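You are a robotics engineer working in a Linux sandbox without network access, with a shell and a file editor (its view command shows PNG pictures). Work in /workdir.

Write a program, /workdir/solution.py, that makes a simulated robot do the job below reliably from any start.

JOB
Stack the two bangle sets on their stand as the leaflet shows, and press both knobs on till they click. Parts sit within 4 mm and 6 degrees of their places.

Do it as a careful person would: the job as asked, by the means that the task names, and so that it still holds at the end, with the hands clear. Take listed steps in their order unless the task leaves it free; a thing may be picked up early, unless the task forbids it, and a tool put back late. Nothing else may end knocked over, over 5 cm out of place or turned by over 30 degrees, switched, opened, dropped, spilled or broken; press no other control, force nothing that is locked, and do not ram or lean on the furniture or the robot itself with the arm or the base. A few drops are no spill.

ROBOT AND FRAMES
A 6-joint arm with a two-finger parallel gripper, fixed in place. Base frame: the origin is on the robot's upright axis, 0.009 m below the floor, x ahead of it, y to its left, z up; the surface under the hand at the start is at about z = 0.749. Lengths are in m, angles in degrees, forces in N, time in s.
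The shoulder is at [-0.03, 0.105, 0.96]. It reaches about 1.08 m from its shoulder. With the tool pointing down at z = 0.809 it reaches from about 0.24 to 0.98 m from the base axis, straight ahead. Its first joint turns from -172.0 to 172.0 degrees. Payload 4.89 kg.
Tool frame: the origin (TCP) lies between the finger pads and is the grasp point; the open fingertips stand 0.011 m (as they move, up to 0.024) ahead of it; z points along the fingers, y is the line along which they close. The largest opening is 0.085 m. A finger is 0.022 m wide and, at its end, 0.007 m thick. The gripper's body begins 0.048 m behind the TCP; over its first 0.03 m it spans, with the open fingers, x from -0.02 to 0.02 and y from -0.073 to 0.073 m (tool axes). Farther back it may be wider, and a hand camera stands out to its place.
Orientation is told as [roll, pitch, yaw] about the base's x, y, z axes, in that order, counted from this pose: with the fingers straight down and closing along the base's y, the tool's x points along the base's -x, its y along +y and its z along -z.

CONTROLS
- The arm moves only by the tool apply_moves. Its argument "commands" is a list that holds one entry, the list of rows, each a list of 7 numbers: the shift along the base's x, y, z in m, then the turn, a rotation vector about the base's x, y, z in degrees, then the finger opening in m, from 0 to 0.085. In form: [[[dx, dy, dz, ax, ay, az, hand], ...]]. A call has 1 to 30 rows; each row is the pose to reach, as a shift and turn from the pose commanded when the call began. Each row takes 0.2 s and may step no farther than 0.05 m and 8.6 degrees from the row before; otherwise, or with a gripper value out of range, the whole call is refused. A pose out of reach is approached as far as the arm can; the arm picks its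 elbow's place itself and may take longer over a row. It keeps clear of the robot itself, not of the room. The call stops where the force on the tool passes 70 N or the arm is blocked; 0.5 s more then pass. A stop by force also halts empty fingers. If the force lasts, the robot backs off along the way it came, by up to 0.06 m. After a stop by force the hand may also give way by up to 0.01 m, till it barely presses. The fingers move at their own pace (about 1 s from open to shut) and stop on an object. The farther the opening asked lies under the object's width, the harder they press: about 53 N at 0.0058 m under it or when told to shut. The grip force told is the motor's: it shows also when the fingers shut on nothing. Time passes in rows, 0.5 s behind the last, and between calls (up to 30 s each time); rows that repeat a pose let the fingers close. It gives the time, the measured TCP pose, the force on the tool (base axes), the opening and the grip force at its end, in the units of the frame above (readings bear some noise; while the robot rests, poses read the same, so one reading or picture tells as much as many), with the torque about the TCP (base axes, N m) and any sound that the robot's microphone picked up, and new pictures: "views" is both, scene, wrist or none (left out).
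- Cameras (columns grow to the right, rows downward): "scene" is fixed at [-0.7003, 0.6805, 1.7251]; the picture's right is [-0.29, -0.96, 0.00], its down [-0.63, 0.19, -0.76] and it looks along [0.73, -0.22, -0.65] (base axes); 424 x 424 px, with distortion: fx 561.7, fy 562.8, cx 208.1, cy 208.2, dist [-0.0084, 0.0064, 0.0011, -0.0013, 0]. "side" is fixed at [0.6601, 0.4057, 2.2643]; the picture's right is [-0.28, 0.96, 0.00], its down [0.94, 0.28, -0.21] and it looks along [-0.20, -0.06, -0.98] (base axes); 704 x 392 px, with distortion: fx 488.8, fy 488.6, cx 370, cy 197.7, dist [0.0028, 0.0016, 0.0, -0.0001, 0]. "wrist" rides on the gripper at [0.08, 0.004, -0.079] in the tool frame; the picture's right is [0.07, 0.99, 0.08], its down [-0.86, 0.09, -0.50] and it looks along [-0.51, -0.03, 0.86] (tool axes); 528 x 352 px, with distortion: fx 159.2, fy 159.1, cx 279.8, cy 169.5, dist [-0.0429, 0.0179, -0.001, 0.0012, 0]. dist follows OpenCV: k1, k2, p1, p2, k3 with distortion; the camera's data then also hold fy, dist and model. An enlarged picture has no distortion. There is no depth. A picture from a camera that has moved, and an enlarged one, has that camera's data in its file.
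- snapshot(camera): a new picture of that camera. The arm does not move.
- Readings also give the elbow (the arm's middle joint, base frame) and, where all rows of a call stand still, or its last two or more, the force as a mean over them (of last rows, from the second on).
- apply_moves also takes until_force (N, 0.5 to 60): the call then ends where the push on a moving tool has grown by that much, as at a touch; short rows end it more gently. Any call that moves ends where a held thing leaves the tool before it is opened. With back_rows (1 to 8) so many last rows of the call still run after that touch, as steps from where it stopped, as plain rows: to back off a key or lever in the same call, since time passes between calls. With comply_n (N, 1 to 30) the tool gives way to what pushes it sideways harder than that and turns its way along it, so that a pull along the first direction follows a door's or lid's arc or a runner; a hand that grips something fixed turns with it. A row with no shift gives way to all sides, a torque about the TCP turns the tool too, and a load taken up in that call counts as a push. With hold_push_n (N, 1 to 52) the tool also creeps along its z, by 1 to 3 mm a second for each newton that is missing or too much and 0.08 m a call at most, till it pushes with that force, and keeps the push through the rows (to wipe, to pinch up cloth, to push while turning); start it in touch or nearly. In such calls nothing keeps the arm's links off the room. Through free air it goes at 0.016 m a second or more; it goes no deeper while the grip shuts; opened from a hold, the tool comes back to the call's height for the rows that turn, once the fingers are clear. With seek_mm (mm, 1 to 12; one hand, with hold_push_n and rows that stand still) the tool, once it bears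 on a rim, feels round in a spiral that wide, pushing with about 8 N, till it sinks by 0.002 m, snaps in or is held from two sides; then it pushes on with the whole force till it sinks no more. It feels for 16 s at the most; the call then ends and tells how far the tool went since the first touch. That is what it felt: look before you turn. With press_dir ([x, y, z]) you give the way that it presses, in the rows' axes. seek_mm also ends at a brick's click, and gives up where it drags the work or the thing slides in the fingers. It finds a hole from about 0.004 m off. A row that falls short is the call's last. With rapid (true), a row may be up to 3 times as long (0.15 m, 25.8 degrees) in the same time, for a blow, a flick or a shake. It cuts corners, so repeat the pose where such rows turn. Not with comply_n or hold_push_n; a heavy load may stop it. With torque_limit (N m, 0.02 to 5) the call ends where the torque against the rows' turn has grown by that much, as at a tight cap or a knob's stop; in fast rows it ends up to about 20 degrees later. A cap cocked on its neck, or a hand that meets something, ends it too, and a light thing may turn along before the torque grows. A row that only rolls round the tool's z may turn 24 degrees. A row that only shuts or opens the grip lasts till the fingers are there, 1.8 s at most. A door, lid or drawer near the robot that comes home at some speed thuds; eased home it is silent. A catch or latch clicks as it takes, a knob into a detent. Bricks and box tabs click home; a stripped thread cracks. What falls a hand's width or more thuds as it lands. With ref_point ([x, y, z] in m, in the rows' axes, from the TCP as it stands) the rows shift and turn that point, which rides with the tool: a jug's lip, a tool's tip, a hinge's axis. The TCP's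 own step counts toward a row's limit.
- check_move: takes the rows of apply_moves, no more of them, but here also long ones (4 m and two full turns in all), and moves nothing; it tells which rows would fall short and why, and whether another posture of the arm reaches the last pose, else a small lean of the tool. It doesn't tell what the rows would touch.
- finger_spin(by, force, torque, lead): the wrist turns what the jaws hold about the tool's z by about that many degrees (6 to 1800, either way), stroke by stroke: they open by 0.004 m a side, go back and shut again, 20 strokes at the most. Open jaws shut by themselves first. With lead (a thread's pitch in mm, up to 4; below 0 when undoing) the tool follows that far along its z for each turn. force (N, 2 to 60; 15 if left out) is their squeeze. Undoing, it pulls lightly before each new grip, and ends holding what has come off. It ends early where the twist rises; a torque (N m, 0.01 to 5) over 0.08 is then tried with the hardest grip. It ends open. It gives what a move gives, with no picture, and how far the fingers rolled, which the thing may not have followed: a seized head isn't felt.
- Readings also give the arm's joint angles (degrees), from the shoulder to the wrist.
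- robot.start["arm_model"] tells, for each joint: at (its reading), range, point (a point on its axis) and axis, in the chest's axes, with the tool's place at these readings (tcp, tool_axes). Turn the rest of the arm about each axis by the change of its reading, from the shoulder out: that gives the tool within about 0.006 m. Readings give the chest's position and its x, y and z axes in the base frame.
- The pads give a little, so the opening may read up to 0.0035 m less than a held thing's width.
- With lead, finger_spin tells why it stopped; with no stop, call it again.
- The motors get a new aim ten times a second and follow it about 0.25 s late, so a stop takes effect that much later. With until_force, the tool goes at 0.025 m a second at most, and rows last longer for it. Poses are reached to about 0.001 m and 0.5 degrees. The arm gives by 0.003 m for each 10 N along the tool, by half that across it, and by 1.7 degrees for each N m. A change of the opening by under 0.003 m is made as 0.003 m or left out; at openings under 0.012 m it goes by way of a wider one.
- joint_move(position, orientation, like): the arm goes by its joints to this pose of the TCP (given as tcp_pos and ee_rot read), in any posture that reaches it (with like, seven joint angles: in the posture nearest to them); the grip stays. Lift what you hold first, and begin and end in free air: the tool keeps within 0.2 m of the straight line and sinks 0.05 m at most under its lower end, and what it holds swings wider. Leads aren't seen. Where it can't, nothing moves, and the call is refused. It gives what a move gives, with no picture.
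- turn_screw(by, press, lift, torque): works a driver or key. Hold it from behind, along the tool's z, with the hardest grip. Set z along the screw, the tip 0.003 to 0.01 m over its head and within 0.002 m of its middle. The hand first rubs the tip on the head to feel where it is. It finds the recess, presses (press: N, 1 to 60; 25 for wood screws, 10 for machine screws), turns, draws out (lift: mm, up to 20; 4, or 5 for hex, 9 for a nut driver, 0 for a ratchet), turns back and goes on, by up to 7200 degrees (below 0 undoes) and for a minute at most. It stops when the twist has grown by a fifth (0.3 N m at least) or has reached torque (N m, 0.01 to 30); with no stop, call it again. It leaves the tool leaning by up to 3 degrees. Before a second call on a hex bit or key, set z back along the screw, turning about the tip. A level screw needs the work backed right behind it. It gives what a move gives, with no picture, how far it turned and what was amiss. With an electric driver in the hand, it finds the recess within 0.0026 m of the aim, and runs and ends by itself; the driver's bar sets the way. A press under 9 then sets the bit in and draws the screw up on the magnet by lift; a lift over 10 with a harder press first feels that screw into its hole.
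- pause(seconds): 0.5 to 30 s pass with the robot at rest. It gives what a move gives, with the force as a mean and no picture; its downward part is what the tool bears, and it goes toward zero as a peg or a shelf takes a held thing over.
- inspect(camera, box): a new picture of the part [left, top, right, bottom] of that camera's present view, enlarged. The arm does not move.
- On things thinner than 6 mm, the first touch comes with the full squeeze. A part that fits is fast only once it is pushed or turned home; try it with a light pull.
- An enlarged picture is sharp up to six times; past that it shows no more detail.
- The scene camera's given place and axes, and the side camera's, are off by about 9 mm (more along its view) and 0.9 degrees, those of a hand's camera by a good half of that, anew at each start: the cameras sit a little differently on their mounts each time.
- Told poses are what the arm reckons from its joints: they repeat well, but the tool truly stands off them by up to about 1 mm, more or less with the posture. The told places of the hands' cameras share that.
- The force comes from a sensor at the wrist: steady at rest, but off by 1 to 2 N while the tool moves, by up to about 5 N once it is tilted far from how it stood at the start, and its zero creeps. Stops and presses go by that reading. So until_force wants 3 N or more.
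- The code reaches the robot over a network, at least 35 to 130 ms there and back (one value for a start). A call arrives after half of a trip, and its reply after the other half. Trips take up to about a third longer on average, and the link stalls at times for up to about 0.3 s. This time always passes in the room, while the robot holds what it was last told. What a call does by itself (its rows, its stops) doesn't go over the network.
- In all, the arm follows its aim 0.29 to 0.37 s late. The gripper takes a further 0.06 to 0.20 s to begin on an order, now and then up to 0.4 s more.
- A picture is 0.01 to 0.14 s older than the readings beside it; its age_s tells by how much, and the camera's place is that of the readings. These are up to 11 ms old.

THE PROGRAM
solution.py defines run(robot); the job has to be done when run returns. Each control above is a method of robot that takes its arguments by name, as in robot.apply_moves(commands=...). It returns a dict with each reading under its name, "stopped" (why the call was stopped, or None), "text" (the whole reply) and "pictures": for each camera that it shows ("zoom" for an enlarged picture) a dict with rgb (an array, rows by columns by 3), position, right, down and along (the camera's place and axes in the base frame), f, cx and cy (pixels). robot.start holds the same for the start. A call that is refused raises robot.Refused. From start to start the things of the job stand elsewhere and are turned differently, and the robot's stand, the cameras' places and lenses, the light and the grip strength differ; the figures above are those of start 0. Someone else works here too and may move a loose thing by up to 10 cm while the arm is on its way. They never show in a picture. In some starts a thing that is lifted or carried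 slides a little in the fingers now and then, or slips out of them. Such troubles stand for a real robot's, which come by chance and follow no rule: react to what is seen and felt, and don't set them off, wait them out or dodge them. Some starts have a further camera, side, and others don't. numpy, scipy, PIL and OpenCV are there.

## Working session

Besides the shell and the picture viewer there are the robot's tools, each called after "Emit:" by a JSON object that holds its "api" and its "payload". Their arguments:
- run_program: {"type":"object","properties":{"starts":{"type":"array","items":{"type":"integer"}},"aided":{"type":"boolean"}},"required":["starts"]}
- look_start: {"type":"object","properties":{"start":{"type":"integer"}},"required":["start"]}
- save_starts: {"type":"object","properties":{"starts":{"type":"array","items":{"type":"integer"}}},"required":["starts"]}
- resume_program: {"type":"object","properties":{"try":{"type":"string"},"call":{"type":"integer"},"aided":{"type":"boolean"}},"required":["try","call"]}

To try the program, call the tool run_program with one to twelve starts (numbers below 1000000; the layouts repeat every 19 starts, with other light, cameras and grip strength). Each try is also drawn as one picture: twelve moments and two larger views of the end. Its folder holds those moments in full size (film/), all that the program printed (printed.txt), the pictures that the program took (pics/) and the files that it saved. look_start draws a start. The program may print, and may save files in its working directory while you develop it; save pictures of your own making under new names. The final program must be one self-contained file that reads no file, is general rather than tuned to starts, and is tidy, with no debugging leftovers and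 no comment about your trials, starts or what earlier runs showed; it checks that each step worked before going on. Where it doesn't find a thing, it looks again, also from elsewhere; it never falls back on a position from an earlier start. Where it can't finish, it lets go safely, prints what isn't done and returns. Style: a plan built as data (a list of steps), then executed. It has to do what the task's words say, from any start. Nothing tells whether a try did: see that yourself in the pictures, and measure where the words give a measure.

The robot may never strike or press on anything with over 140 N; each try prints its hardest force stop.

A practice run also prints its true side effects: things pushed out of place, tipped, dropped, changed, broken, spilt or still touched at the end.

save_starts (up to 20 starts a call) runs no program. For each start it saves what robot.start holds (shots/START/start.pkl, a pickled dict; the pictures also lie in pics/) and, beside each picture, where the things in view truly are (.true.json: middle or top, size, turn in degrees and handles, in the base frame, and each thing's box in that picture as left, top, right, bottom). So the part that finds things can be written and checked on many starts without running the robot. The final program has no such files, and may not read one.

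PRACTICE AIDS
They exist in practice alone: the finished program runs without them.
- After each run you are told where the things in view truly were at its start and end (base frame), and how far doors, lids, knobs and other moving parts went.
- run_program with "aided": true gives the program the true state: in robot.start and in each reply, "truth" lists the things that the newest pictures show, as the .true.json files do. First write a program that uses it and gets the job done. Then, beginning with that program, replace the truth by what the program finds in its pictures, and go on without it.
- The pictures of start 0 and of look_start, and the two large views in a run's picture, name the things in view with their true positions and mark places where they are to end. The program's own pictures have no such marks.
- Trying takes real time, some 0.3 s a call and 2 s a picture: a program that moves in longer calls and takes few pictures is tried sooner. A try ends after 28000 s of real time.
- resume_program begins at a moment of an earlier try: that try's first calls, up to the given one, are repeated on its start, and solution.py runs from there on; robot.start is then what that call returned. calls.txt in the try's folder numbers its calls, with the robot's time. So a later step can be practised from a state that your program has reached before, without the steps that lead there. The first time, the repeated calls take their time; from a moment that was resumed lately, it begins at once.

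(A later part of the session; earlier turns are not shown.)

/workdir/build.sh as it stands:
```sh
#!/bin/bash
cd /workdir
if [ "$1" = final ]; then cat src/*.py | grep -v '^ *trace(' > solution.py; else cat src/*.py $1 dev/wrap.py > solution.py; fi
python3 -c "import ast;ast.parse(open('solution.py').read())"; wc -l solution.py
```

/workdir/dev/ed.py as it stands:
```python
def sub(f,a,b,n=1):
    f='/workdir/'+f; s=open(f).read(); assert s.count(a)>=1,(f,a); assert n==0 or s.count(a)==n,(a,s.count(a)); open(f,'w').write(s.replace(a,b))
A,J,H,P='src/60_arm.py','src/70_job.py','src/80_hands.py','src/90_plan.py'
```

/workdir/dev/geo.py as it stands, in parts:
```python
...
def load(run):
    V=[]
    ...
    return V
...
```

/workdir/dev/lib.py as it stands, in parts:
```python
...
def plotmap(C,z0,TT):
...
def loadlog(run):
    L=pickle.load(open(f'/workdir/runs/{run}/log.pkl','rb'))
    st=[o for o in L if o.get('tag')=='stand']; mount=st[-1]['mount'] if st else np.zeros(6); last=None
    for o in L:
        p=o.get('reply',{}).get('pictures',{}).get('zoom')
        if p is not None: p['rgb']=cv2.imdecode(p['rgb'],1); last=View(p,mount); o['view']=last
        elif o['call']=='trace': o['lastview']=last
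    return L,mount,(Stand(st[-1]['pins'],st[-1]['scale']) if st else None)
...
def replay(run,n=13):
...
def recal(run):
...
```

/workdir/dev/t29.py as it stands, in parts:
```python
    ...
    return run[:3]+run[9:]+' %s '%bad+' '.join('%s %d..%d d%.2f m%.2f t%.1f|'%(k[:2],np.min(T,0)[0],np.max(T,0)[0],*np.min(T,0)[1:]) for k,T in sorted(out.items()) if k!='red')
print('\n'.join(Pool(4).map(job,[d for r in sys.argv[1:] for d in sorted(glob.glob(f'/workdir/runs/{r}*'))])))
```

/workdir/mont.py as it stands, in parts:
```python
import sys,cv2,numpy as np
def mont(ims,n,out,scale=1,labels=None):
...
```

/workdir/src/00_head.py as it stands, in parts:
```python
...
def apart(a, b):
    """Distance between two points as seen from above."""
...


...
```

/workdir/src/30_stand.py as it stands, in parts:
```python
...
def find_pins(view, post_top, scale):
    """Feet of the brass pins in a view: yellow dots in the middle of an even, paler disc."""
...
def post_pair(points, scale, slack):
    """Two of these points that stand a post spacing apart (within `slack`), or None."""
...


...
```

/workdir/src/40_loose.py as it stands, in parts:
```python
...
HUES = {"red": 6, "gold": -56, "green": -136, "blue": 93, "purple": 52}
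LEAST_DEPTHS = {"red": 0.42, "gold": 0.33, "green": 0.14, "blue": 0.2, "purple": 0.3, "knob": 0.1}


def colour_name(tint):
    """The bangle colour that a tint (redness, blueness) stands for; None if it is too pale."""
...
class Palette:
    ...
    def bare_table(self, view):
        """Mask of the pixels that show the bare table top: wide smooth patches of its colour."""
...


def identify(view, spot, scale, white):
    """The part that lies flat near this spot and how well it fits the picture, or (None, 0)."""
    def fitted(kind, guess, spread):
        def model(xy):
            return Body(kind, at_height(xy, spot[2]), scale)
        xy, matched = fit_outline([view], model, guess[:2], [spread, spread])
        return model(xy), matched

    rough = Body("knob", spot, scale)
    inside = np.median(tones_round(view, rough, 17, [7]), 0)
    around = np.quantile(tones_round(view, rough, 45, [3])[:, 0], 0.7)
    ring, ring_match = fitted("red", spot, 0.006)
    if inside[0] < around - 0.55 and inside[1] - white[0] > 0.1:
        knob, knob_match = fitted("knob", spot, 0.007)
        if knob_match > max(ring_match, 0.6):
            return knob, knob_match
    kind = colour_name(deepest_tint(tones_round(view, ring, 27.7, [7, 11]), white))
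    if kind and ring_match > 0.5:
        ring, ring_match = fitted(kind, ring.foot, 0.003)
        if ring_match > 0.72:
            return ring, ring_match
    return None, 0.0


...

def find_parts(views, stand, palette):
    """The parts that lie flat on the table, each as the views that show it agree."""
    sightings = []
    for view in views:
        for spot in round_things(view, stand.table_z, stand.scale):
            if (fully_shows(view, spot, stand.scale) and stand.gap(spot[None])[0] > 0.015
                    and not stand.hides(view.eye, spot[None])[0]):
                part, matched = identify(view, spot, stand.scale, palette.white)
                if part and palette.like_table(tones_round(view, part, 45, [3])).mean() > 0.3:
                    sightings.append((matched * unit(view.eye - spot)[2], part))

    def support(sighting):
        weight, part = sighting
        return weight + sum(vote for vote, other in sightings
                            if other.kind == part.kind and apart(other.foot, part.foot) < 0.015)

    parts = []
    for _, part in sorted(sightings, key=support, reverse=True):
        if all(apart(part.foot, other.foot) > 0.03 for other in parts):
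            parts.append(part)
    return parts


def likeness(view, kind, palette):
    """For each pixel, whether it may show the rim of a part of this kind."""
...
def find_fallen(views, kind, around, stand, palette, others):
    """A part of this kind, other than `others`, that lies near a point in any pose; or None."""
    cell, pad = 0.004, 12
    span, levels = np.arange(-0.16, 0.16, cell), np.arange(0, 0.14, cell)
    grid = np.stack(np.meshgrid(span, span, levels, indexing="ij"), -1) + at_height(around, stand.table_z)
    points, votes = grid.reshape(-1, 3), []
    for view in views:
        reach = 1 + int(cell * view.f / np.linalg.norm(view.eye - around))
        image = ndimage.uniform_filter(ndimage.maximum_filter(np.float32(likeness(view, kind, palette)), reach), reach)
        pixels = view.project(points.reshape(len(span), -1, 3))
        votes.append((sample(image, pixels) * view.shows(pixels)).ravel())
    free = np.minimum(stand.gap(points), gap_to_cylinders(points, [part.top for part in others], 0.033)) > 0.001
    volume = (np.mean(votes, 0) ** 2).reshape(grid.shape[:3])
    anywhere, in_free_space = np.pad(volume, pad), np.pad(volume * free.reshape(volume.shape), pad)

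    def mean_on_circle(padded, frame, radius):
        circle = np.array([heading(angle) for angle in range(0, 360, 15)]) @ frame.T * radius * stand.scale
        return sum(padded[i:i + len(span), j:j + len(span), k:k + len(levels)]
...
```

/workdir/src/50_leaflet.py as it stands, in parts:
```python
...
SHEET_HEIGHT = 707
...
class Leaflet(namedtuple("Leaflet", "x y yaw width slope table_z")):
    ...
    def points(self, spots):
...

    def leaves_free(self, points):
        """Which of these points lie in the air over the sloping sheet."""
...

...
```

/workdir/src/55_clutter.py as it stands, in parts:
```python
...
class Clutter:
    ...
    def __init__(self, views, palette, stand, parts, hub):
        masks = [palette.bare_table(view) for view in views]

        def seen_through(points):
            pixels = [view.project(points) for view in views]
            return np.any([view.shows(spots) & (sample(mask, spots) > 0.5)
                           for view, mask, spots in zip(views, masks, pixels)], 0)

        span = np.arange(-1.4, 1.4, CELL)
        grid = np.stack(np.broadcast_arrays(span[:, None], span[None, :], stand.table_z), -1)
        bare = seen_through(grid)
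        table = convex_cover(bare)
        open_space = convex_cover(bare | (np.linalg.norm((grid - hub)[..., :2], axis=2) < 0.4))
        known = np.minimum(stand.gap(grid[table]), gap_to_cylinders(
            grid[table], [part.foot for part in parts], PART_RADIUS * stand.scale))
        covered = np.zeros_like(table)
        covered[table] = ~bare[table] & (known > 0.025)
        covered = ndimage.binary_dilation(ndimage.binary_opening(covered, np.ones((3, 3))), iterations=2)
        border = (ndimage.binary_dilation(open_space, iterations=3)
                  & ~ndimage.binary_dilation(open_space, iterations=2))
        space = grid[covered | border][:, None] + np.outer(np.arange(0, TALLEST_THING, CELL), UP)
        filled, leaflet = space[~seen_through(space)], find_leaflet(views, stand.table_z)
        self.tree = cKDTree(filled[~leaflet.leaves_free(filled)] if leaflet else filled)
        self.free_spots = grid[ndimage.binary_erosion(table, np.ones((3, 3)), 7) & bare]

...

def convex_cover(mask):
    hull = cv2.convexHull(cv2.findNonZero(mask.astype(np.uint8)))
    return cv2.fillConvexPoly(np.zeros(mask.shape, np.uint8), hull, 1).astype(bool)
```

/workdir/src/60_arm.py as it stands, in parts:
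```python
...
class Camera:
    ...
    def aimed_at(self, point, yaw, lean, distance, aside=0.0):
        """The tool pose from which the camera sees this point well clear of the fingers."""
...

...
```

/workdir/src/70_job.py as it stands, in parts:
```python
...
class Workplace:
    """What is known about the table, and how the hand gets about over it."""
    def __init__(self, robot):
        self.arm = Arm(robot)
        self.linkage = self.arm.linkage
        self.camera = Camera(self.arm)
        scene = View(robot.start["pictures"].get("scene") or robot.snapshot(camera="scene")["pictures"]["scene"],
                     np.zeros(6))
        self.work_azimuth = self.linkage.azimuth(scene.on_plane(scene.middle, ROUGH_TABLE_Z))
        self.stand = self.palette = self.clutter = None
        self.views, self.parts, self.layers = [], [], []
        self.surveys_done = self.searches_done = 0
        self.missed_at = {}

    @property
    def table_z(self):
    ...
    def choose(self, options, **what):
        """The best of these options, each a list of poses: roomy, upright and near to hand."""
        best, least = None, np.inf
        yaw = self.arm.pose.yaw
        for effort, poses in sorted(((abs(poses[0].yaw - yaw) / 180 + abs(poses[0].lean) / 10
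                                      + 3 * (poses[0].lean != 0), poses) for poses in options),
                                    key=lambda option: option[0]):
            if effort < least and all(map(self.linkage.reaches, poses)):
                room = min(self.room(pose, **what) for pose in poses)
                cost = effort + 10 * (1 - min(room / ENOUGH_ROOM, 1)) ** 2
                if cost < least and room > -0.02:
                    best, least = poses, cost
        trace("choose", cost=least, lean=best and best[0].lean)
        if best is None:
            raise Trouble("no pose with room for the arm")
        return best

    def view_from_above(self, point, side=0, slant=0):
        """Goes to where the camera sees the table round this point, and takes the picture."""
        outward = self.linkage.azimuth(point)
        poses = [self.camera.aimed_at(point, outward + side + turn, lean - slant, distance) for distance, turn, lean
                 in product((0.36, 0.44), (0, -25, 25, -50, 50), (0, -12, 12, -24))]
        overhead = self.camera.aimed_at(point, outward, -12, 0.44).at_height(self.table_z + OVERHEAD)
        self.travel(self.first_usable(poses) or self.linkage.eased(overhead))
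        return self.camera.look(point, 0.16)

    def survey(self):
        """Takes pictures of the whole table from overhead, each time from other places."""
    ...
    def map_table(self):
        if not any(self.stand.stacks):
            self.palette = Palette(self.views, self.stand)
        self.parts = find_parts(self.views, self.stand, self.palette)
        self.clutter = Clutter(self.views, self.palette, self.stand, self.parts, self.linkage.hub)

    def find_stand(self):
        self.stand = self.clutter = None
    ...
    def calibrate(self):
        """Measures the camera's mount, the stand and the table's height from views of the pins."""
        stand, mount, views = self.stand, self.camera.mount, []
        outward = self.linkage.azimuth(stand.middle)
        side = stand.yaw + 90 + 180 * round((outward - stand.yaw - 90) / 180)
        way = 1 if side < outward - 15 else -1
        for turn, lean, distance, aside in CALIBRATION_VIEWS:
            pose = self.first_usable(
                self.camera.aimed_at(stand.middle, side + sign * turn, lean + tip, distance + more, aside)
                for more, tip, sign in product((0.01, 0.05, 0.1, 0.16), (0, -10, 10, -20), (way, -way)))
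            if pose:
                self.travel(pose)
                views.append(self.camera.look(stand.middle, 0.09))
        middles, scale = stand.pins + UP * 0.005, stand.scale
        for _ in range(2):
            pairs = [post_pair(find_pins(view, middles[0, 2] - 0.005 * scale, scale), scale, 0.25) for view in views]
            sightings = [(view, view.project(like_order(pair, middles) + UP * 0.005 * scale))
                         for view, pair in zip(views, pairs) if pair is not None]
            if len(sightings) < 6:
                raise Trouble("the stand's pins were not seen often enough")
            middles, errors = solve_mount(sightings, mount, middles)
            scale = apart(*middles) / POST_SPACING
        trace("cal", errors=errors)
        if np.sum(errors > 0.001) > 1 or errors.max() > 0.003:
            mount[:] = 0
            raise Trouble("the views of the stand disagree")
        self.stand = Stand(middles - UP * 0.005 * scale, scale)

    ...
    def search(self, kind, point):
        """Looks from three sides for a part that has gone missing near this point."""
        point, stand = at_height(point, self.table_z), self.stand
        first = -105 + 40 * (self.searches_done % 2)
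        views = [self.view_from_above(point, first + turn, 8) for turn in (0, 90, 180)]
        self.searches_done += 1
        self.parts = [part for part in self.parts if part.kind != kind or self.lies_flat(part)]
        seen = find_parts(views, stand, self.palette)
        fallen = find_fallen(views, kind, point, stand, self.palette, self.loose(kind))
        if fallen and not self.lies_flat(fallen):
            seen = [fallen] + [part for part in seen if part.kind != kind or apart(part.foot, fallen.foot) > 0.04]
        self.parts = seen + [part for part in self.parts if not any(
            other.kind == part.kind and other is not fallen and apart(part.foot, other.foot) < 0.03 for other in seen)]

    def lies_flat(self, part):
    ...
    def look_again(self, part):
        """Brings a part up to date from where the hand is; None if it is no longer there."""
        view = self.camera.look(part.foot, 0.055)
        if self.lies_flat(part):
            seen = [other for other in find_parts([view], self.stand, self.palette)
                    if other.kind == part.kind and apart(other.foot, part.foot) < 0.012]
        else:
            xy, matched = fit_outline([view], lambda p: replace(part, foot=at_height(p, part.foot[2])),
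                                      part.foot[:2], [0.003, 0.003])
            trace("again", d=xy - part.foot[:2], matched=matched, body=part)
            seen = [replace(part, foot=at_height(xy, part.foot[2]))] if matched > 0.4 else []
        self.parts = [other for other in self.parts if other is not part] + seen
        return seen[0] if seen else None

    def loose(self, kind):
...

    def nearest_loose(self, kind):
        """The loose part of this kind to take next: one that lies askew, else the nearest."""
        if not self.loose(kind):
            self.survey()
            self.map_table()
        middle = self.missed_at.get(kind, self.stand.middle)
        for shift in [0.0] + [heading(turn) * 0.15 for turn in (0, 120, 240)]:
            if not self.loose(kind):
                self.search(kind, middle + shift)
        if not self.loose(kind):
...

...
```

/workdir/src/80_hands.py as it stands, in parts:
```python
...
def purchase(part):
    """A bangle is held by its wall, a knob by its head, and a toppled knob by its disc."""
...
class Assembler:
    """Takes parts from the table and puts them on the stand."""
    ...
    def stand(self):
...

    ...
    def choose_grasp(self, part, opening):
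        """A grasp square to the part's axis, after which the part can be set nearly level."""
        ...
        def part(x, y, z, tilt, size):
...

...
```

View /tmp/m.png

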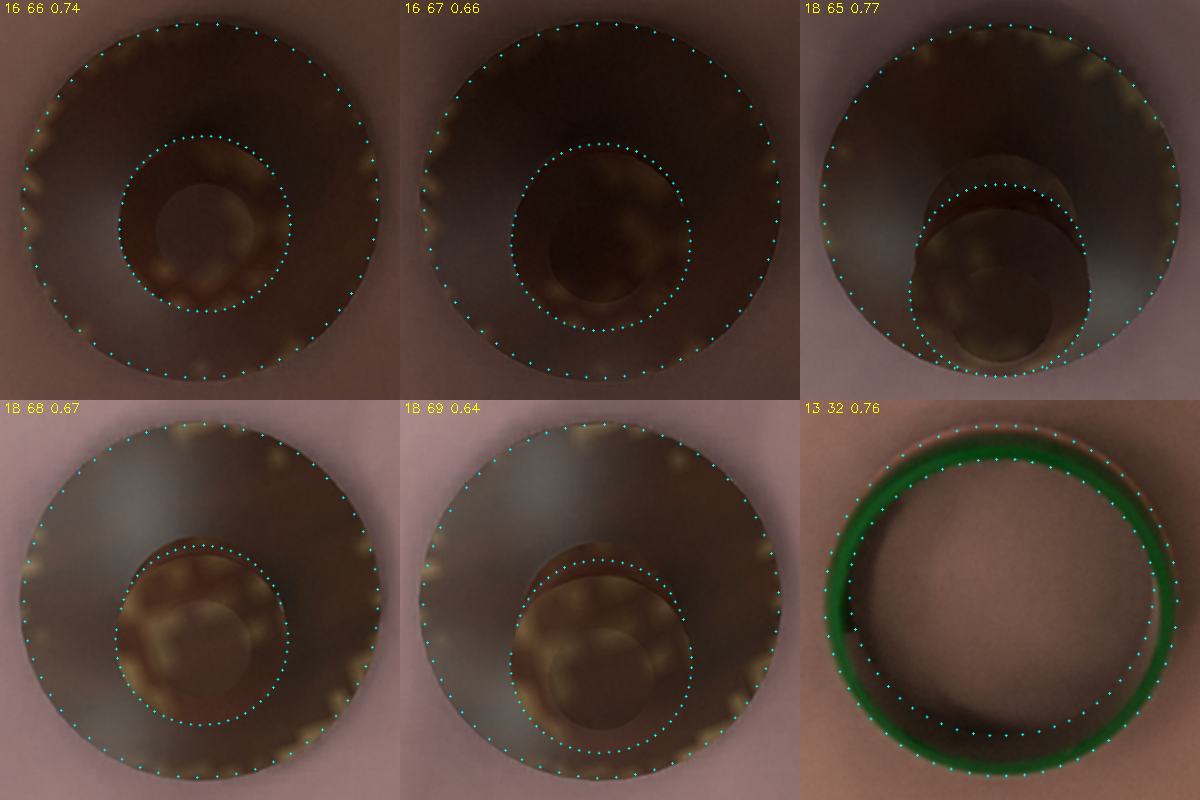

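```bash
cd /workdir/dev; python3 - <<'E'
from ed import *
F='src/40_loose.py'
sub(F,'def identify(view, spot, scale, white):','def identify(view, spot, scale, white, least=SURE_MATCH):')
sub(F,'max(ring_match, 0.6)','max(ring_match, 0.83 * least)')
sub(F,'kind and ring_match > 0.5','kind and ring_match > 0.7 * least')
sub(F,'ring_match > 0.72','ring_match > least')
sub(F,'def find_parts(views, stand, palette):','def find_parts(views, stand, palette, least=SURE_MATCH):')
sub(F,'identify(view, spot, stand.scale, palette.white)','identify(view, spot, stand.scale, palette.white, least)')
sub(F,'''"knob": 0.1}
''','''"knob": 0.1}
SURE_MATCH = 0.72           # share of an outline that has to lie on edges to count as a part
FAIR_MATCH = 0.52           # and to confirm a part that is already known
''')
sub(J,'find_parts([view], self.stand, self.palette)','find_parts([view], self.stand, self.palette, FAIR_MATCH)')
sub(F,'''        image = ndimage.uniform_filter(ndimage.maximum_filter(np.float32(likeness(view, kind, palette)), reach), reach)
''','''        image = ndimage.maximum_filter(np.float32(likeness(view, kind, palette)), reach)
        image = ndimage.uniform_filter(image, reach)
''')
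sub(J,'''        poses = [self.camera.aimed_at(point, outward + side + turn, lean - slant, distance) for distance, turn, lean
                 in product(''','''        poses = [self.camera.aimed_at(point, outward + side + turn, lean - slant, distance)
                 for distance, turn, lean in product(''')
sub(J,'''            pairs = [post_pair(find_pins(view, middles[0, 2] - 0.005 * scale, scale), scale, 0.25) for view in views]
''','''            post_top = middles[0, 2] - 0.005 * scale
            pairs = [post_pair(find_pins(view, post_top, scale), scale, 0.25) for view in views]
''')
sub(J,'''        self.parts = seen + [part for part in self.parts if not any(
            other.kind == part.kind and other is not fallen and apart(part.foot, other.foot) < 0.03 for other in seen)]
''','''        flat = list(filter(self.lies_flat, seen))
        self.parts = seen + [part for part in self.parts if not any(
            other.kind == part.kind and apart(part.foot, other.foot) < 0.03 for other in flat)]
''')
E
cd ..; ./build.sh
```

```text
1605 solution.py
```

Emit:
{"api": "run_program", "payload": {"starts": [44,45,46,47,48,49]}}

```text
start 44: the program ran to its end; ended at 539 s after 313 calls; force stops 0; side effects: none; picture: runs/021_start44/film.png
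truly, at the start (base frame, m): bangle stand middle [0.57, 0.351, 0.795], turned -60.0 degrees; gold bangle middle [0.387, 0.496, 0.747], turned 126.0 degrees; gold bangle middle [0.722, 0.046, 0.747], turned -14.0 degrees; green bangle middle [0.642, 0.464, 0.746], turned 119.0 degrees; green bangle middle [0.33, 0.701, 0.746], turned -139.0 degrees; red bangle middle [0.733, 0.292, 0.746], turned -55.0 degrees; red bangle middle [0.488, 0.255, 0.746], turned 93.0 degrees; green bangle middle [0.613, 0.733, 0.746], turned 72.0 degrees; green bangle middle [0.787, 0.123, 0.746], turned -168.0 degrees; gold bangle middle [0.495, 0.573, 0.747], turned 15.0 degrees; gold bangle middle [0.313, 0.585, 0.747], turned -83.0 degrees; stand knob middle [0.225, 0.457, 0.757], turned -9.0 degrees; stand knob middle [0.658, 0.138, 0.757], turned 157.0 degrees; purple bangle middle [0.591, 0.606, 0.746], turned 177.0 degrees
truly, at the end (base frame, m): bangle stand middle [0.57, 0.35, 0.795], turned -60.0 degrees; gold bangle middle [0.542, 0.399, 0.772], turned 131.0 degrees; gold bangle middle [0.542, 0.399, 0.828], turned -9.0 degrees; green bangle middle [0.542, 0.399, 0.786], turned 118.0 degrees; green bangle middle [0.597, 0.301, 0.813], turned -150.0 degrees; red bangle middle [0.598, 0.301, 0.8], turned -32.0 degrees; red bangle middle [0.542, 0.399, 0.8], turned 88.0 degrees; green bangle middle [0.541, 0.399, 0.813], turned 54.0 degrees; green bangle middle [0.598, 0.301, 0.786], turned -120.0 degrees; gold bangle middle [0.596, 0.301, 0.772], turned 8.0 degrees; gold bangle middle [0.598, 0.301, 0.828], turned -80.0 degrees; stand knob middle [0.598, 0.301, 0.859], turned -6.0 degrees; stand knob middle [0.542, 0.399, 0.859], turned 154.0 degrees; spray bottle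 middle [0.508, 0.041, 0.874], turned 173.0 degrees; blue bangle middle [0.844, 0.267, 0.746], turned -180.0 degrees; leaflet middle [0.854, 0.531, 0.862], turned -54.0 degrees
put a red bangle on post 1 as layer 3: stopped in row 6: the held thing left the tool; the commanded pose is now the measured one
Done: gold, green, red, green, gold and both knobs.

start 45: the program ran to its end; ended at 491 s after 298 calls; force stops 0; side effects: none; picture: runs/021_start45/film.png
truly, at the start (base frame, m): bangle stand middle [0.245, 0.402, 0.802], turned -110.0 degrees; gold bangle middle [0.285, 0.653, 0.755], turned 41.0 degrees; gold bangle middle [0.529, 0.293, 0.755], turned -35.0 degrees; green bangle middle [0.493, 0.377, 0.753], turned 19.0 degrees; green bangle middle [0.071, 0.435, 0.753], turned 174.0 degrees; red bangle middle [-0.063, 0.496, 0.753], turned -111.0 degrees; red bangle middle [0.388, 0.482, 0.753], turned -135.0 degrees; green bangle middle [0.402, 0.156, 0.753], turned -132.0 degrees; green bangle middle [0.311, 0.548, 0.753], turned -5.0 degrees; gold bangle middle [0.173, 0.622, 0.755], turned 18.0 degrees; gold bangle middle [0.065, 0.714, 0.755], turned 93.0 degrees; stand knob middle [-0.072, 0.685, 0.764], turned -61.0 degrees; stand knob middle [0.661, 0.258, 0.764], turned -109.0 degrees
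truly, at the end (base frame, m): bangle stand middle [0.246, 0.403, 0.802], turned -110.0 degrees; gold bangle middle [0.227, 0.351, 0.779], turned 45.0 degrees; gold bangle middle [0.265, 0.455, 0.835], turned -33.0 degrees; green bangle middle [0.265, 0.455, 0.82], turned 22.0 degrees; green bangle middle [0.227, 0.35, 0.794], turned -173.0 degrees; red bangle middle [0.226, 0.35, 0.807], turned -116.0 degrees; red bangle middle [0.265, 0.455, 0.807], turned -138.0 degrees; green bangle middle [0.227, 0.35, 0.82], turned -131.0 degrees; green bangle middle [0.266, 0.455, 0.794], turned -7.0 degrees; gold bangle middle [0.264, 0.456, 0.779], turned -8.0 degrees; gold bangle middle [0.226, 0.349, 0.835], turned 88.0 degrees; stand knob middle [0.265, 0.455, 0.866], turned -61.0 degrees; stand knob middle [0.226, 0.35, 0.866], turned -107.0 degrees
Done: gold, green, red, green, gold and both knobs.

start 46: the program ran to its end; ended at 223 s after 131 calls; force stops 0; side effects: none; picture: runs/021_start46/film.png
truly, at the start (base frame, m): bangle stand middle [0.555, 0.347, 0.796], turned -55.0 degrees; gold bangle middle [0.449, 0.504, 0.75], turned -166.0 degrees; gold bangle middle [0.492, 0.214, 0.75], turned -84.0 degrees; green bangle middle [0.335, 0.425, 0.748], turned -42.0 degrees; green bangle middle [0.41, 0.27, 0.748], turned 50.0 degrees; red bangle middle [0.662, 0.152, 0.748], turned 31.0 degrees; red bangle middle [0.908, 0.155, 0.748], turned -131.0 degrees; green bangle middle [0.649, -0.014, 0.748], turned -33.0 degrees; green bangle middle [0.613, 0.477, 0.748], turned 23.0 degrees; gold bangle middle [0.56, 0.544, 0.75], turned 151.0 degrees; gold bangle middle [0.709, 0.331, 0.75], turned 7.0 degrees; stand knob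 middle [0.404, 0.626, 0.759], turned -145.0 degrees; stand knob middle [0.421, 0.117, 0.759], turned -30.0 degrees
truly, at the end (base frame, m): bangle stand middle [0.555, 0.347, 0.796], turned -55.0 degrees; gold bangle middle [0.449, 0.504, 0.75], turned -166.0 degrees; gold bangle middle [0.586, 0.303, 0.774], turned -49.0 degrees; green bangle middle [0.335, 0.425, 0.748], turned -42.0 degrees; green bangle middle [0.41, 0.27, 0.748], turned 50.0 degrees; red bangle middle [0.662, 0.152, 0.748], turned 31.0 degrees; red bangle middle [0.908, 0.155, 0.748], turned -131.0 degrees; green bangle middle [0.649, -0.014, 0.748], turned -33.0 degrees; green bangle middle [0.613, 0.477, 0.748], turned 23.0 degrees; gold bangle middle [0.56, 0.544, 0.75], turned 151.0 degrees; gold bangle middle [0.709, 0.331, 0.75], turned 7.0 degrees; stand knob middle [0.404, 0.626, 0.759], turned -145.0 degrees; stand knob middle [0.421, 0.117, 0.759], turned -30.0 degrees; blue bangle middle [0.759, 0.222, 0.748], turned 77.0 degrees; leaflet middle [0.792, 0.595, 0.869], turned -52.0 degrees
put a gold bangle on post 2 as layer 1: no pose with room for the arm
put a gold bangle on post 2 as layer 1: no pose with room for the arm
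put a gold bangle on post 2 as layer 1: no pose with room for the arm
put a gold bangle on post 2 as layer 1: no pose with room for the arm
put a gold bangle on post 2 as layer 1: no pose with room for the arm
put a gold bangle on post 2 as layer 1: no pose with room for the arm
put a gold bangle on post 2 as layer 1: no pose with room for the arm
put a gold bangle on post 2 as layer 1: no pose with room for the arm
put a gold bangle on post 2 as layer 1: no pose with room for the arm
put a gold bangle on post 2 as layer 1: no pose with room for the arm
Not done: put a gold bangle on post 2 as layer 1; put a green bangle on post 1 as layer 2; put a green bangle on post 2 as layer 2; put a red bangle on post 1 as layer 3; put a red bangle on post 2 as layer 3; put a green bangle on post 1 as layer 4; put a green bangle on post 2 as layer 4; put a gold bangle on post 1 as layer 5; put a gold bangle on post 2 as layer 5; set a knob on post 1; press the knob on post 1 till it clicks; set a knob on post 2; press the knob on post 2 till it clicks

start 47: the program ran to its end; ended at 482 s after 296 calls; force stops 0; side effects: none; picture: runs/021_start47/film.png
truly, at the start (base frame, m): bangle stand middle [0.287, 0.577, 0.798], turned -36.0 degrees; gold bangle middle [0.481, 0.608, 0.75], turned -151.0 degrees; gold bangle middle [0.295, 0.727, 0.75], turned -55.0 degrees; green bangle middle [0.035, 0.803, 0.749], turned -131.0 degrees; green bangle middle [0.577, 0.382, 0.749], turned -58.0 degrees; red bangle middle [0.727, 0.363, 0.749], turned 48.0 degrees; red bangle middle [0.31, 0.426, 0.749], turned -98.0 degrees; green bangle middle [0.54, 0.473, 0.749], turned -116.0 degrees; green bangle middle [0.181, 0.428, 0.749], turned -65.0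 degrees; gold bangle middle [0.012, 0.611, 0.75], turned 87.0 degrees; gold bangle middle [0.132, 0.965, 0.75], turned -38.0 degrees; stand knob middle [-0.079, 0.687, 0.76], turned -42.0 degrees; stand knob middle [0.38, 0.659, 0.76], turned 164.0 degrees
truly, at the end (base frame, m): bangle stand middle [0.287, 0.577, 0.798], turned -36.0 degrees; gold bangle middle [0.332, 0.544, 0.775], turned -156.0 degrees; gold bangle middle [0.242, 0.61, 0.775], turned -56.0 degrees; green bangle middle [0.241, 0.61, 0.815], turned -133.0 degrees; green bangle middle [0.332, 0.545, 0.815], turned -61.0 degrees; red bangle middle [0.332, 0.544, 0.802], turned 50.0 degrees; red bangle middle [0.242, 0.61, 0.802], turned -100.0 degrees; green bangle middle [0.333, 0.544, 0.789], turned -148.0 degrees; green bangle middle [0.242, 0.61, 0.789], turned -62.0 degrees; gold bangle middle [0.242, 0.61, 0.83], turned 86.0 degrees; gold bangle middle [0.332, 0.544, 0.83], turned -34.0 degrees; stand knob middle [0.332, 0.544, 0.862], turned -41.0 degrees; stand knob middle [0.242, 0.61, 0.862], turned 162.0 degrees; blue bangle middle [0.558, 0.56, 0.749], turned -170.0 degrees; leaflet middle [0.521, 0.808, 0.868], turned -35.0 degrees; spray bottle middle [0.468, 0.243, 0.877], turned -43.0 degrees
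Done: gold, green, red, green, gold and both knobs.

start 48: the program ran to its end; ended at 485 s after 295 calls; force stops 0; side effects: none; picture: runs/021_start48/film.png
truly, at the start (base frame, m): bangle stand middle [0.596, 0.484, 0.788], turned -150.0 degrees; gold bangle middle [0.662, 0.144, 0.745], turned -24.0 degrees; gold bangle middle [0.257, 0.627, 0.745], turned -20.0 degrees; green bangle middle [0.293, 0.339, 0.743], turned -2.0 degrees; green bangle middle [0.819, 0.1, 0.743], turned 107.0 degrees; red bangle middle [0.363, 0.397, 0.743], turned 120.0 degrees; red bangle middle [0.377, 0.622, 0.743], turned 83.0 degrees; green bangle middle [0.62, 0.321, 0.743], turned 173.0 degrees; green bangle middle [0.511, 0.548, 0.743], turned -2.0 degrees; gold bangle middle [0.579, 0.247, 0.745], turned 90.0 degrees; gold bangle middle [0.917, 0.255, 0.745], turned -13.0 degrees; stand knob middle [0.196, 0.391, 0.754], turned 154.0 degrees; stand knob middle [0.616, 0.072, 0.754], turned 36.0 degrees; toothpaste tube middle [0.458, 0.1, 0.82], turned -161.0 degrees; blue bangle middle [0.8, 0.325, 0.743], turned 159.0 degrees
truly, at the end (base frame, m): bangle stand middle [0.596, 0.484, 0.788], turned -150.0 degrees; gold bangle middle [0.64, 0.51, 0.767], turned -22.0 degrees; gold bangle middle [0.552, 0.458, 0.818], turned -19.0 degrees; green bangle middle [0.552, 0.458, 0.804], turned 3.0 degrees; green bangle middle [0.64, 0.51, 0.804], turned 111.0 degrees; red bangle middle [0.552, 0.459, 0.792], turned 133.0 degrees; red bangle middle [0.64, 0.51, 0.792], turned 53.0 degrees; green bangle middle [0.64, 0.51, 0.78], turned 176.0 degrees; green bangle middle [0.552, 0.458, 0.78], turned -1.0 degrees; gold bangle middle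 [0.551, 0.458, 0.767], turned 90.0 degrees; gold bangle middle [0.64, 0.509, 0.818], turned -10.0 degrees; stand knob middle [0.552, 0.458, 0.846], turned 153.0 degrees; stand knob middle [0.64, 0.51, 0.846], turned 34.0 degrees; leaflet middle [0.799, 0.656, 0.872], turned -52.0 degrees; purple bangle middle [0.524, 0.723, 0.743], turned -175.0 degrees; blue bangle middle [0.8, 0.325, 0.743], turned 159.0 degrees
Done: gold, green, red, green, gold and both knobs.

start 49: the program ran to its end; ended at 452 s after 293 calls; force stops 0; side effects: none; picture: runs/021_start49/film.png
truly, at the start (base frame, m): bangle stand middle [0.386, 0.463, 0.8], turned -140.0 degrees; gold bangle middle [0.402, 0.714, 0.753], turned 38.0 degrees; gold bangle middle [0.648, 0.262, 0.753], turned 14.0 degrees; green bangle middle [0.835, 0.285, 0.751], turned -168.0 degrees; green bangle middle [0.388, 0.312, 0.751], turned 37.0 degrees; red bangle middle [0.357, 0.633, 0.751], turned -139.0 degrees; red bangle middle [0.132, 0.515, 0.751], turned 20.0 degrees; green bangle middle [0.064, 0.693, 0.751], turned 24.0 degrees; green bangle middle [0.611, 0.622, 0.751], turned -84.0 degrees; gold bangle middle [0.24, 0.762, 0.753], turned 31.0 degrees; gold bangle middle [0.56, 0.419, 0.753], turned 134.0 degrees; stand knob middle [0.207, 0.536, 0.762], turned 129.0 degrees; stand knob middle [0.603, 0.33, 0.762], turned 118.0 degrees; blue bangle middle [0.742, 0.47, 0.751], turned 145.0 degrees
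truly, at the end (base frame, m): bangle stand middle [0.386, 0.463, 0.8], turned -140.0 degrees; gold bangle middle [0.343, 0.427, 0.777], turned 33.0 degrees; gold bangle middle [0.429, 0.499, 0.832], turned 13.0 degrees; green bangle middle [0.344, 0.427, 0.817], turned -168.0 degrees; green bangle middle [0.428, 0.498, 0.791], turned 35.0 degrees; red bangle middle [0.429, 0.498, 0.804], turned -142.0 degrees; red bangle middle [0.343, 0.428, 0.804], turned 23.0 degrees; green bangle middle [0.429, 0.498, 0.817], turned 27.0 degrees; green bangle middle [0.343, 0.427, 0.791], turned -81.0 degrees; gold bangle middle [0.344, 0.427, 0.832], turned 35.0 degrees; gold bangle middle [0.429, 0.499, 0.777], turned 148.0 degrees; stand knob middle [0.429, 0.498, 0.863], turned 129.0 degrees; stand knob middle [0.344, 0.427, 0.863], turned 125.0 degrees
Done: gold, green, red, green, gold and both knobs.
```

```bash
cd /workdir; grep -vE "icon" runs/021_start46/trace.txt | cut -c1-200 | head -24; cd dev; python3 - <<'E'
from lib import *
L,W,TT=replay('021_start46')
im=plotmap(W.clutter,W.table_z,[])
px=lambda p:(int((p[0]+0.6)*280),int((1.25-p[1])*280))
for p in W.parts: cv2.circle(im,px(p.foot),8,(255,255,255))
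for p in W.stand.pins: cv2.circle(im,px(p),7,(255,0,255),2)
ims=[]
for i in (1,2,5,6,9,10):
    v=W.views[i]; a=v.rgb[...,::-1].copy(); a[W.palette.bare_table(v)>0,1]=200; ims.append(cv2.resize(a,(300,200)))
cv2.imwrite('/tmp/m.png',np.hstack([im,np.vstack(ims[:3]),np.vstack(ims[3:])])); print(W.palette.table)
E
```

```text
[43] cal errors=[0.0001 0.0002 0.0002 0.0001 0.0001 0.0001 0.0003 0.0003]
[43] stand pins=[[0.5858 0.3028 0.8407] [0.5236 0.3917 0.8407]] scale=0.986 z=0.7421 mount=[0.0002 0.0017 0.0055 0.0003 0.0068 0.0056] parts=blgogogogogrgrgrgrknknpurere
[50] leaflet layers=['gold', 'green', 'red', 'green', 'gold']
[57] choose cost=12.1358 lean=34
[66] choose cost=13.0859 lean=34.3
[68] pin d=[[0.0003 0.0003 0.    ]]
[68] hold hold=[ -0.0102   0.       0.0237 -34.3   ] dx=0.0001 y=-0.0002 size=1.0052 matched=1.0
[73] down short=0.0007
[76] sits tint=[ 0.1791 -0.6168]
[76] choose cost=inf lean=None
[76] TROUBLE step=put a gold bangle on post 2 as layer 1 why=no pose with room for the arm
[83] fallen kind=gold score=0.86155033 most=0.9627 foot=[0.7087 0.3305 0.0002] tilt=1.0754
[83] choose cost=inf lean=None
[83] TROUBLE step=put a gold bangle on post 2 as layer 1 why=no pose with room for the arm
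[89] fallen kind=gold score=0.8007607 most=0.9685 foot=[0.7082 0.3306 0.0009] tilt=0.9328
[89] choose cost=inf lean=None
[89] TROUBLE step=put a gold bangle on post 2 as layer 1 why=no pose with room for the arm
[95] fallen kind=gold score=0.866652 most=0.9596 foot=[0.7087 0.3306 0.0005] tilt=1.2282
[95] choose cost=inf lean=None
[95] TROUBLE step=put a gold bangle on post 2 as layer 1 why=no pose with room for the arm
[101] fallen kind=gold score=0.78326404 most=0.9684 foot=[0.7085 0.3307 0.0005] tilt=0.9496
[101] choose cost=inf lean=None
[101] TROUBLE step=put a gold bangle on post 2 as layer 1 why=no pose with room for the arm
[107] fallen kind=gold score=0.88110286 most=0.9627 foot=[0.7081 0.3306 0.0011] tilt=1.1075
[ 4.8922  0.1451 -0.1883]
```

View /tmp/m.png

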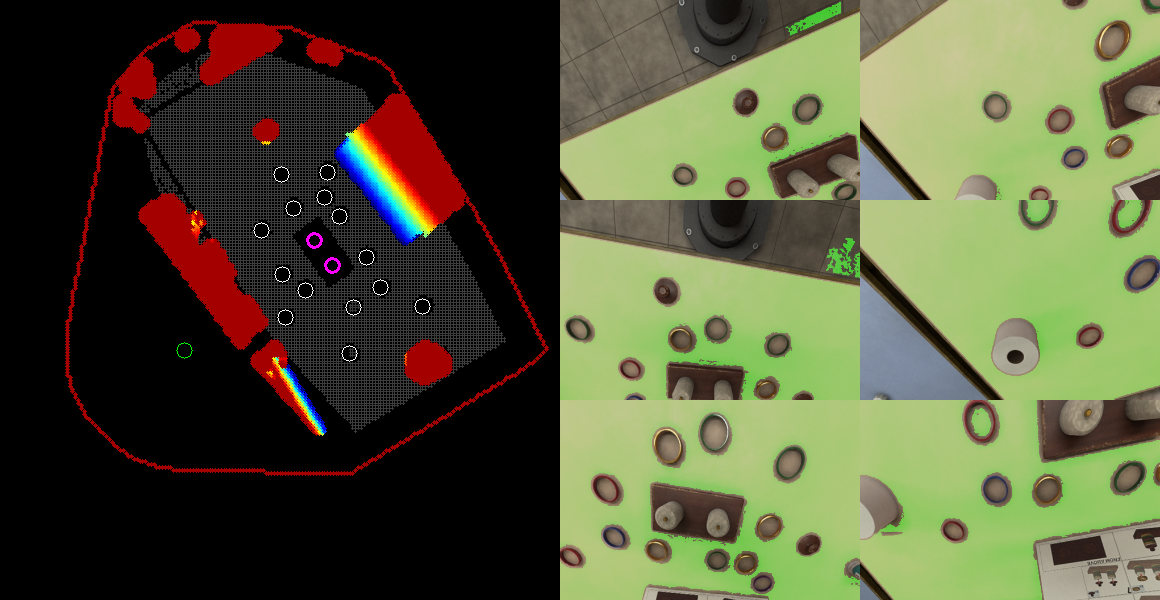

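```bash
cd /workdir/dev; python3 - <<'E'
from ed import *
F='src/55_clutter.py'
sub(F,'''        table = convex_cover(bare)
        open_space = convex_cover(bare | (''','''        table = convex_cover(largest_patch(bare))
        open_space = convex_cover(bare | (''')
sub(F,'''def convex_cover(''','''def largest_patch(mask):
    """The mask's largest patch, without what hangs on it by a narrow neck."""
    cores, _ = ndimage.label(ndimage.binary_erosion(mask, np.ones((3, 3))))
    return ndimage.binary_dilation(cores == 1 + np.argmax(np.bincount(cores.ravel())[1:]), np.ones((3, 3)))


def convex_cover(''')
sub(J,'''        if best is None:
            raise''','''        if best is None:
            self.map_in_doubt = True
            raise''')
sub(J,'''        self.missed_at = {}
''','''        self.missed_at = {}
        self.map_in_doubt = False
''')
sub(J,'''self.parts, self.linkage.hub)
''','''self.parts, self.linkage.hub)
        self.map_in_doubt = False
''')
sub(J,'''        if not self.loose(kind):
            self.survey()''','''        if self.map_in_doubt or not self.loose(kind):
            self.survey()''')
E
cat > t31.py <<'E'
from lib import *
import lib,os
from multiprocessing import Pool
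def job(d):
    run=os.path.basename(d); n=int(run[9:])
    try:
        if os.path.exists(d+'/log.pkl'): L,W,TT=replay(run)
        else:
            class R: start=pickle.load(open(f'/workdir/shots/{n%19}/start.pkl','rb')); Refused=KeyError
            W=Workplace(R); A,W.stand,e=recal(run); W.views=A[:13]; W.map_table()
    except Exception as e: return n%19,run+' '+repr(e),np.zeros((300,280,3),np.uint8)
    H=Assembler(W); info=[]; lib.trace=lambda tag,**k: info.append((k['cost'],k['lean']))
    for p in W.parts:
        if p.kind in('blue','purple'): continue
        try: H.choose_grasp(p,purchase(p).width+0.018)
        except Trouble: pass
    im=plotmap(W.clutter,W.table_z,[]); px=lambda p:(int((p[0]+0.6)*280),int((1.25-p[1])*280))
    for p in W.parts: cv2.circle(im,px(p.foot),8,(255,255,255),2)
    return n%19,'%s L%d n=%d '%(run,n%19,len(W.parts))+' '.join('%.1f/%s'%c for c in info if c[0]>1.5),cv2.resize(im,(280,300),interpolation=cv2.INTER_AREA)
R=sorted(Pool(4).map(job,[d for r in sys.argv[1:] for d in sorted(glob.glob(f'/workdir/runs/{r}*'))]),key=lambda r:r[:2])
print('\n'.join(r[1] for r in R if not r[1].endswith('n=14 '))); mont([r[2] for r in R],6,'/tmp/m.png',0.8,[r[1].split()[0][9:] for r in R])
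E
python3 t31.py 010 011 012 020 021
```

```text
[array([0.7289, 0.3031]), array([0.7353, 0.2874]), array([0.7377, 0.2972])]
020_start41 L3 n=14 4.6/-12
012_start24 L5 n=14 4.2/-12
010_start6 L6 n=14 5.1/-20 3.2/0 4.3/12 5.1/20 6.7/34 4.2/-12
021_start44 L6 n=14 5.0/-20 4.3/12 7.0/34 5.2/20 2.8/0 4.2/-12
012_start27 L8 n=14 4.2/-12
021_start46 L8 n=14 4.2/-12
010_start9 L9 n=14 7.7/42 7.9/34 10.7/20 5.3/-20
011_start28 L9 n=14 5.3/-20
021_start47 L9 n=14 10.5/20 11.6/34 7.7/42 5.3/-20
021_start48 L10 n=14 4.3/12 4.4/12 5.3/20 4.2/12 4.2/-12
010_start13 L13 n=14 4.2/-12 5.9/-27 4.2/-12 8.0/42
011_start13 L13 n=14 4.2/-12 5.9/-27 4.2/-12 8.0/42
011_start16 L16 n=14 5.1/-20
010_start17 L17 n=14 5.2/-20
011_start18 L18 n=14 5.1/-20 5.4/-20 15.7/42 4.2/12
```

View /tmp/m.png

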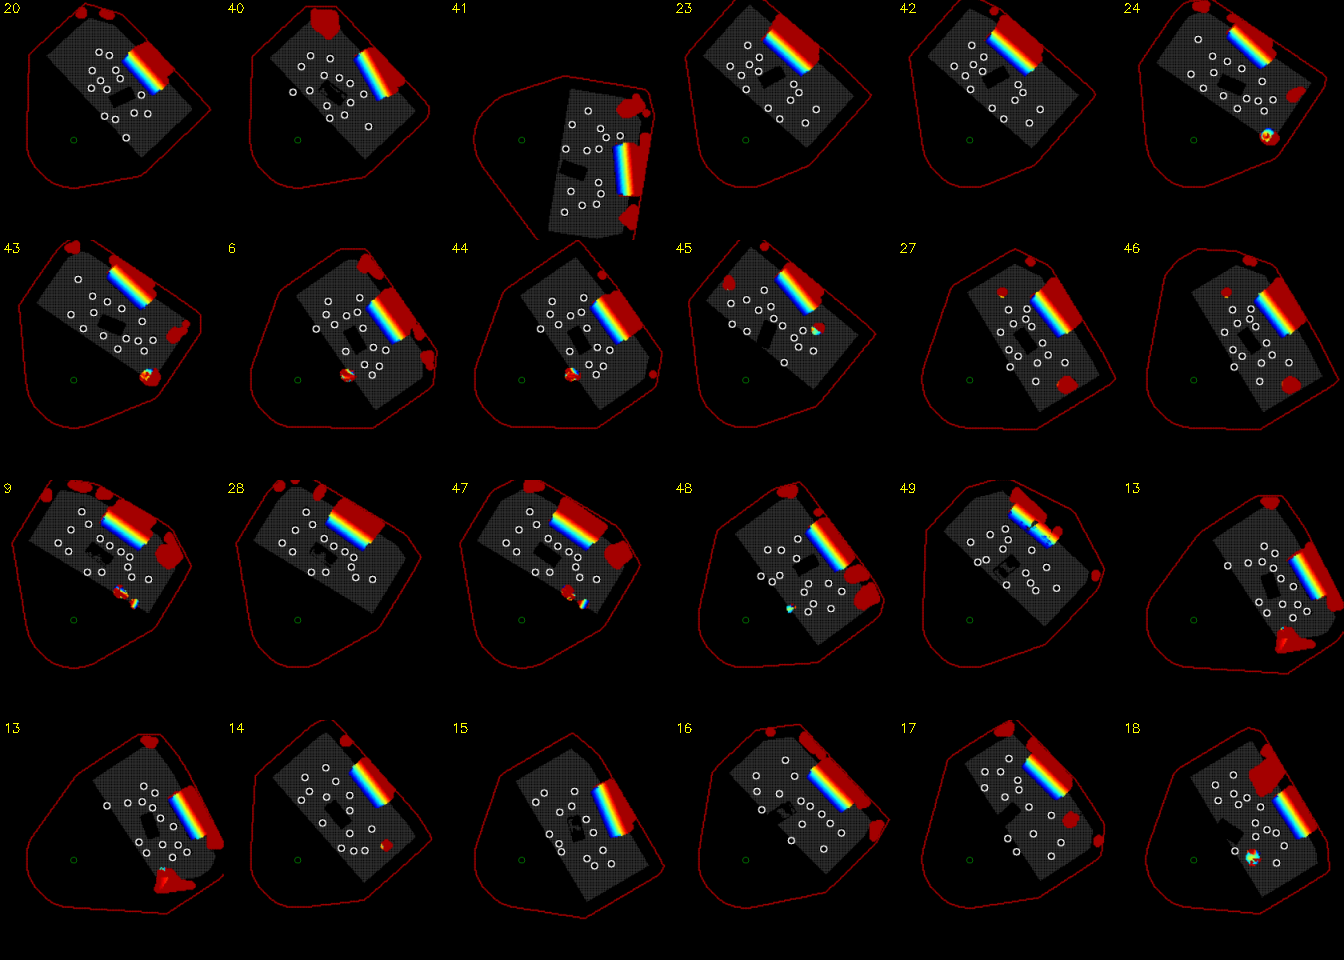

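```bash
cd /workdir/dev; python3 - <<'E'
from ed import *
F='src/55_clutter.py'
sub(F,'''        self.tree = cKDTree(filled[~leaflet.leaves_free(filled)] if leaflet else filled)
''','''        if leaflet:
            sheet = leaflet.points(list(product(range(0, 1001, 25), range(0, SHEET_HEIGHT, 25))))
            filled = np.r_[filled[~leaflet.leaves_free(filled)], sheet]
        self.tree = cKDTree(filled)
''')
E
cd ..; ./build.sh
```

```text
1617 solution.py
```

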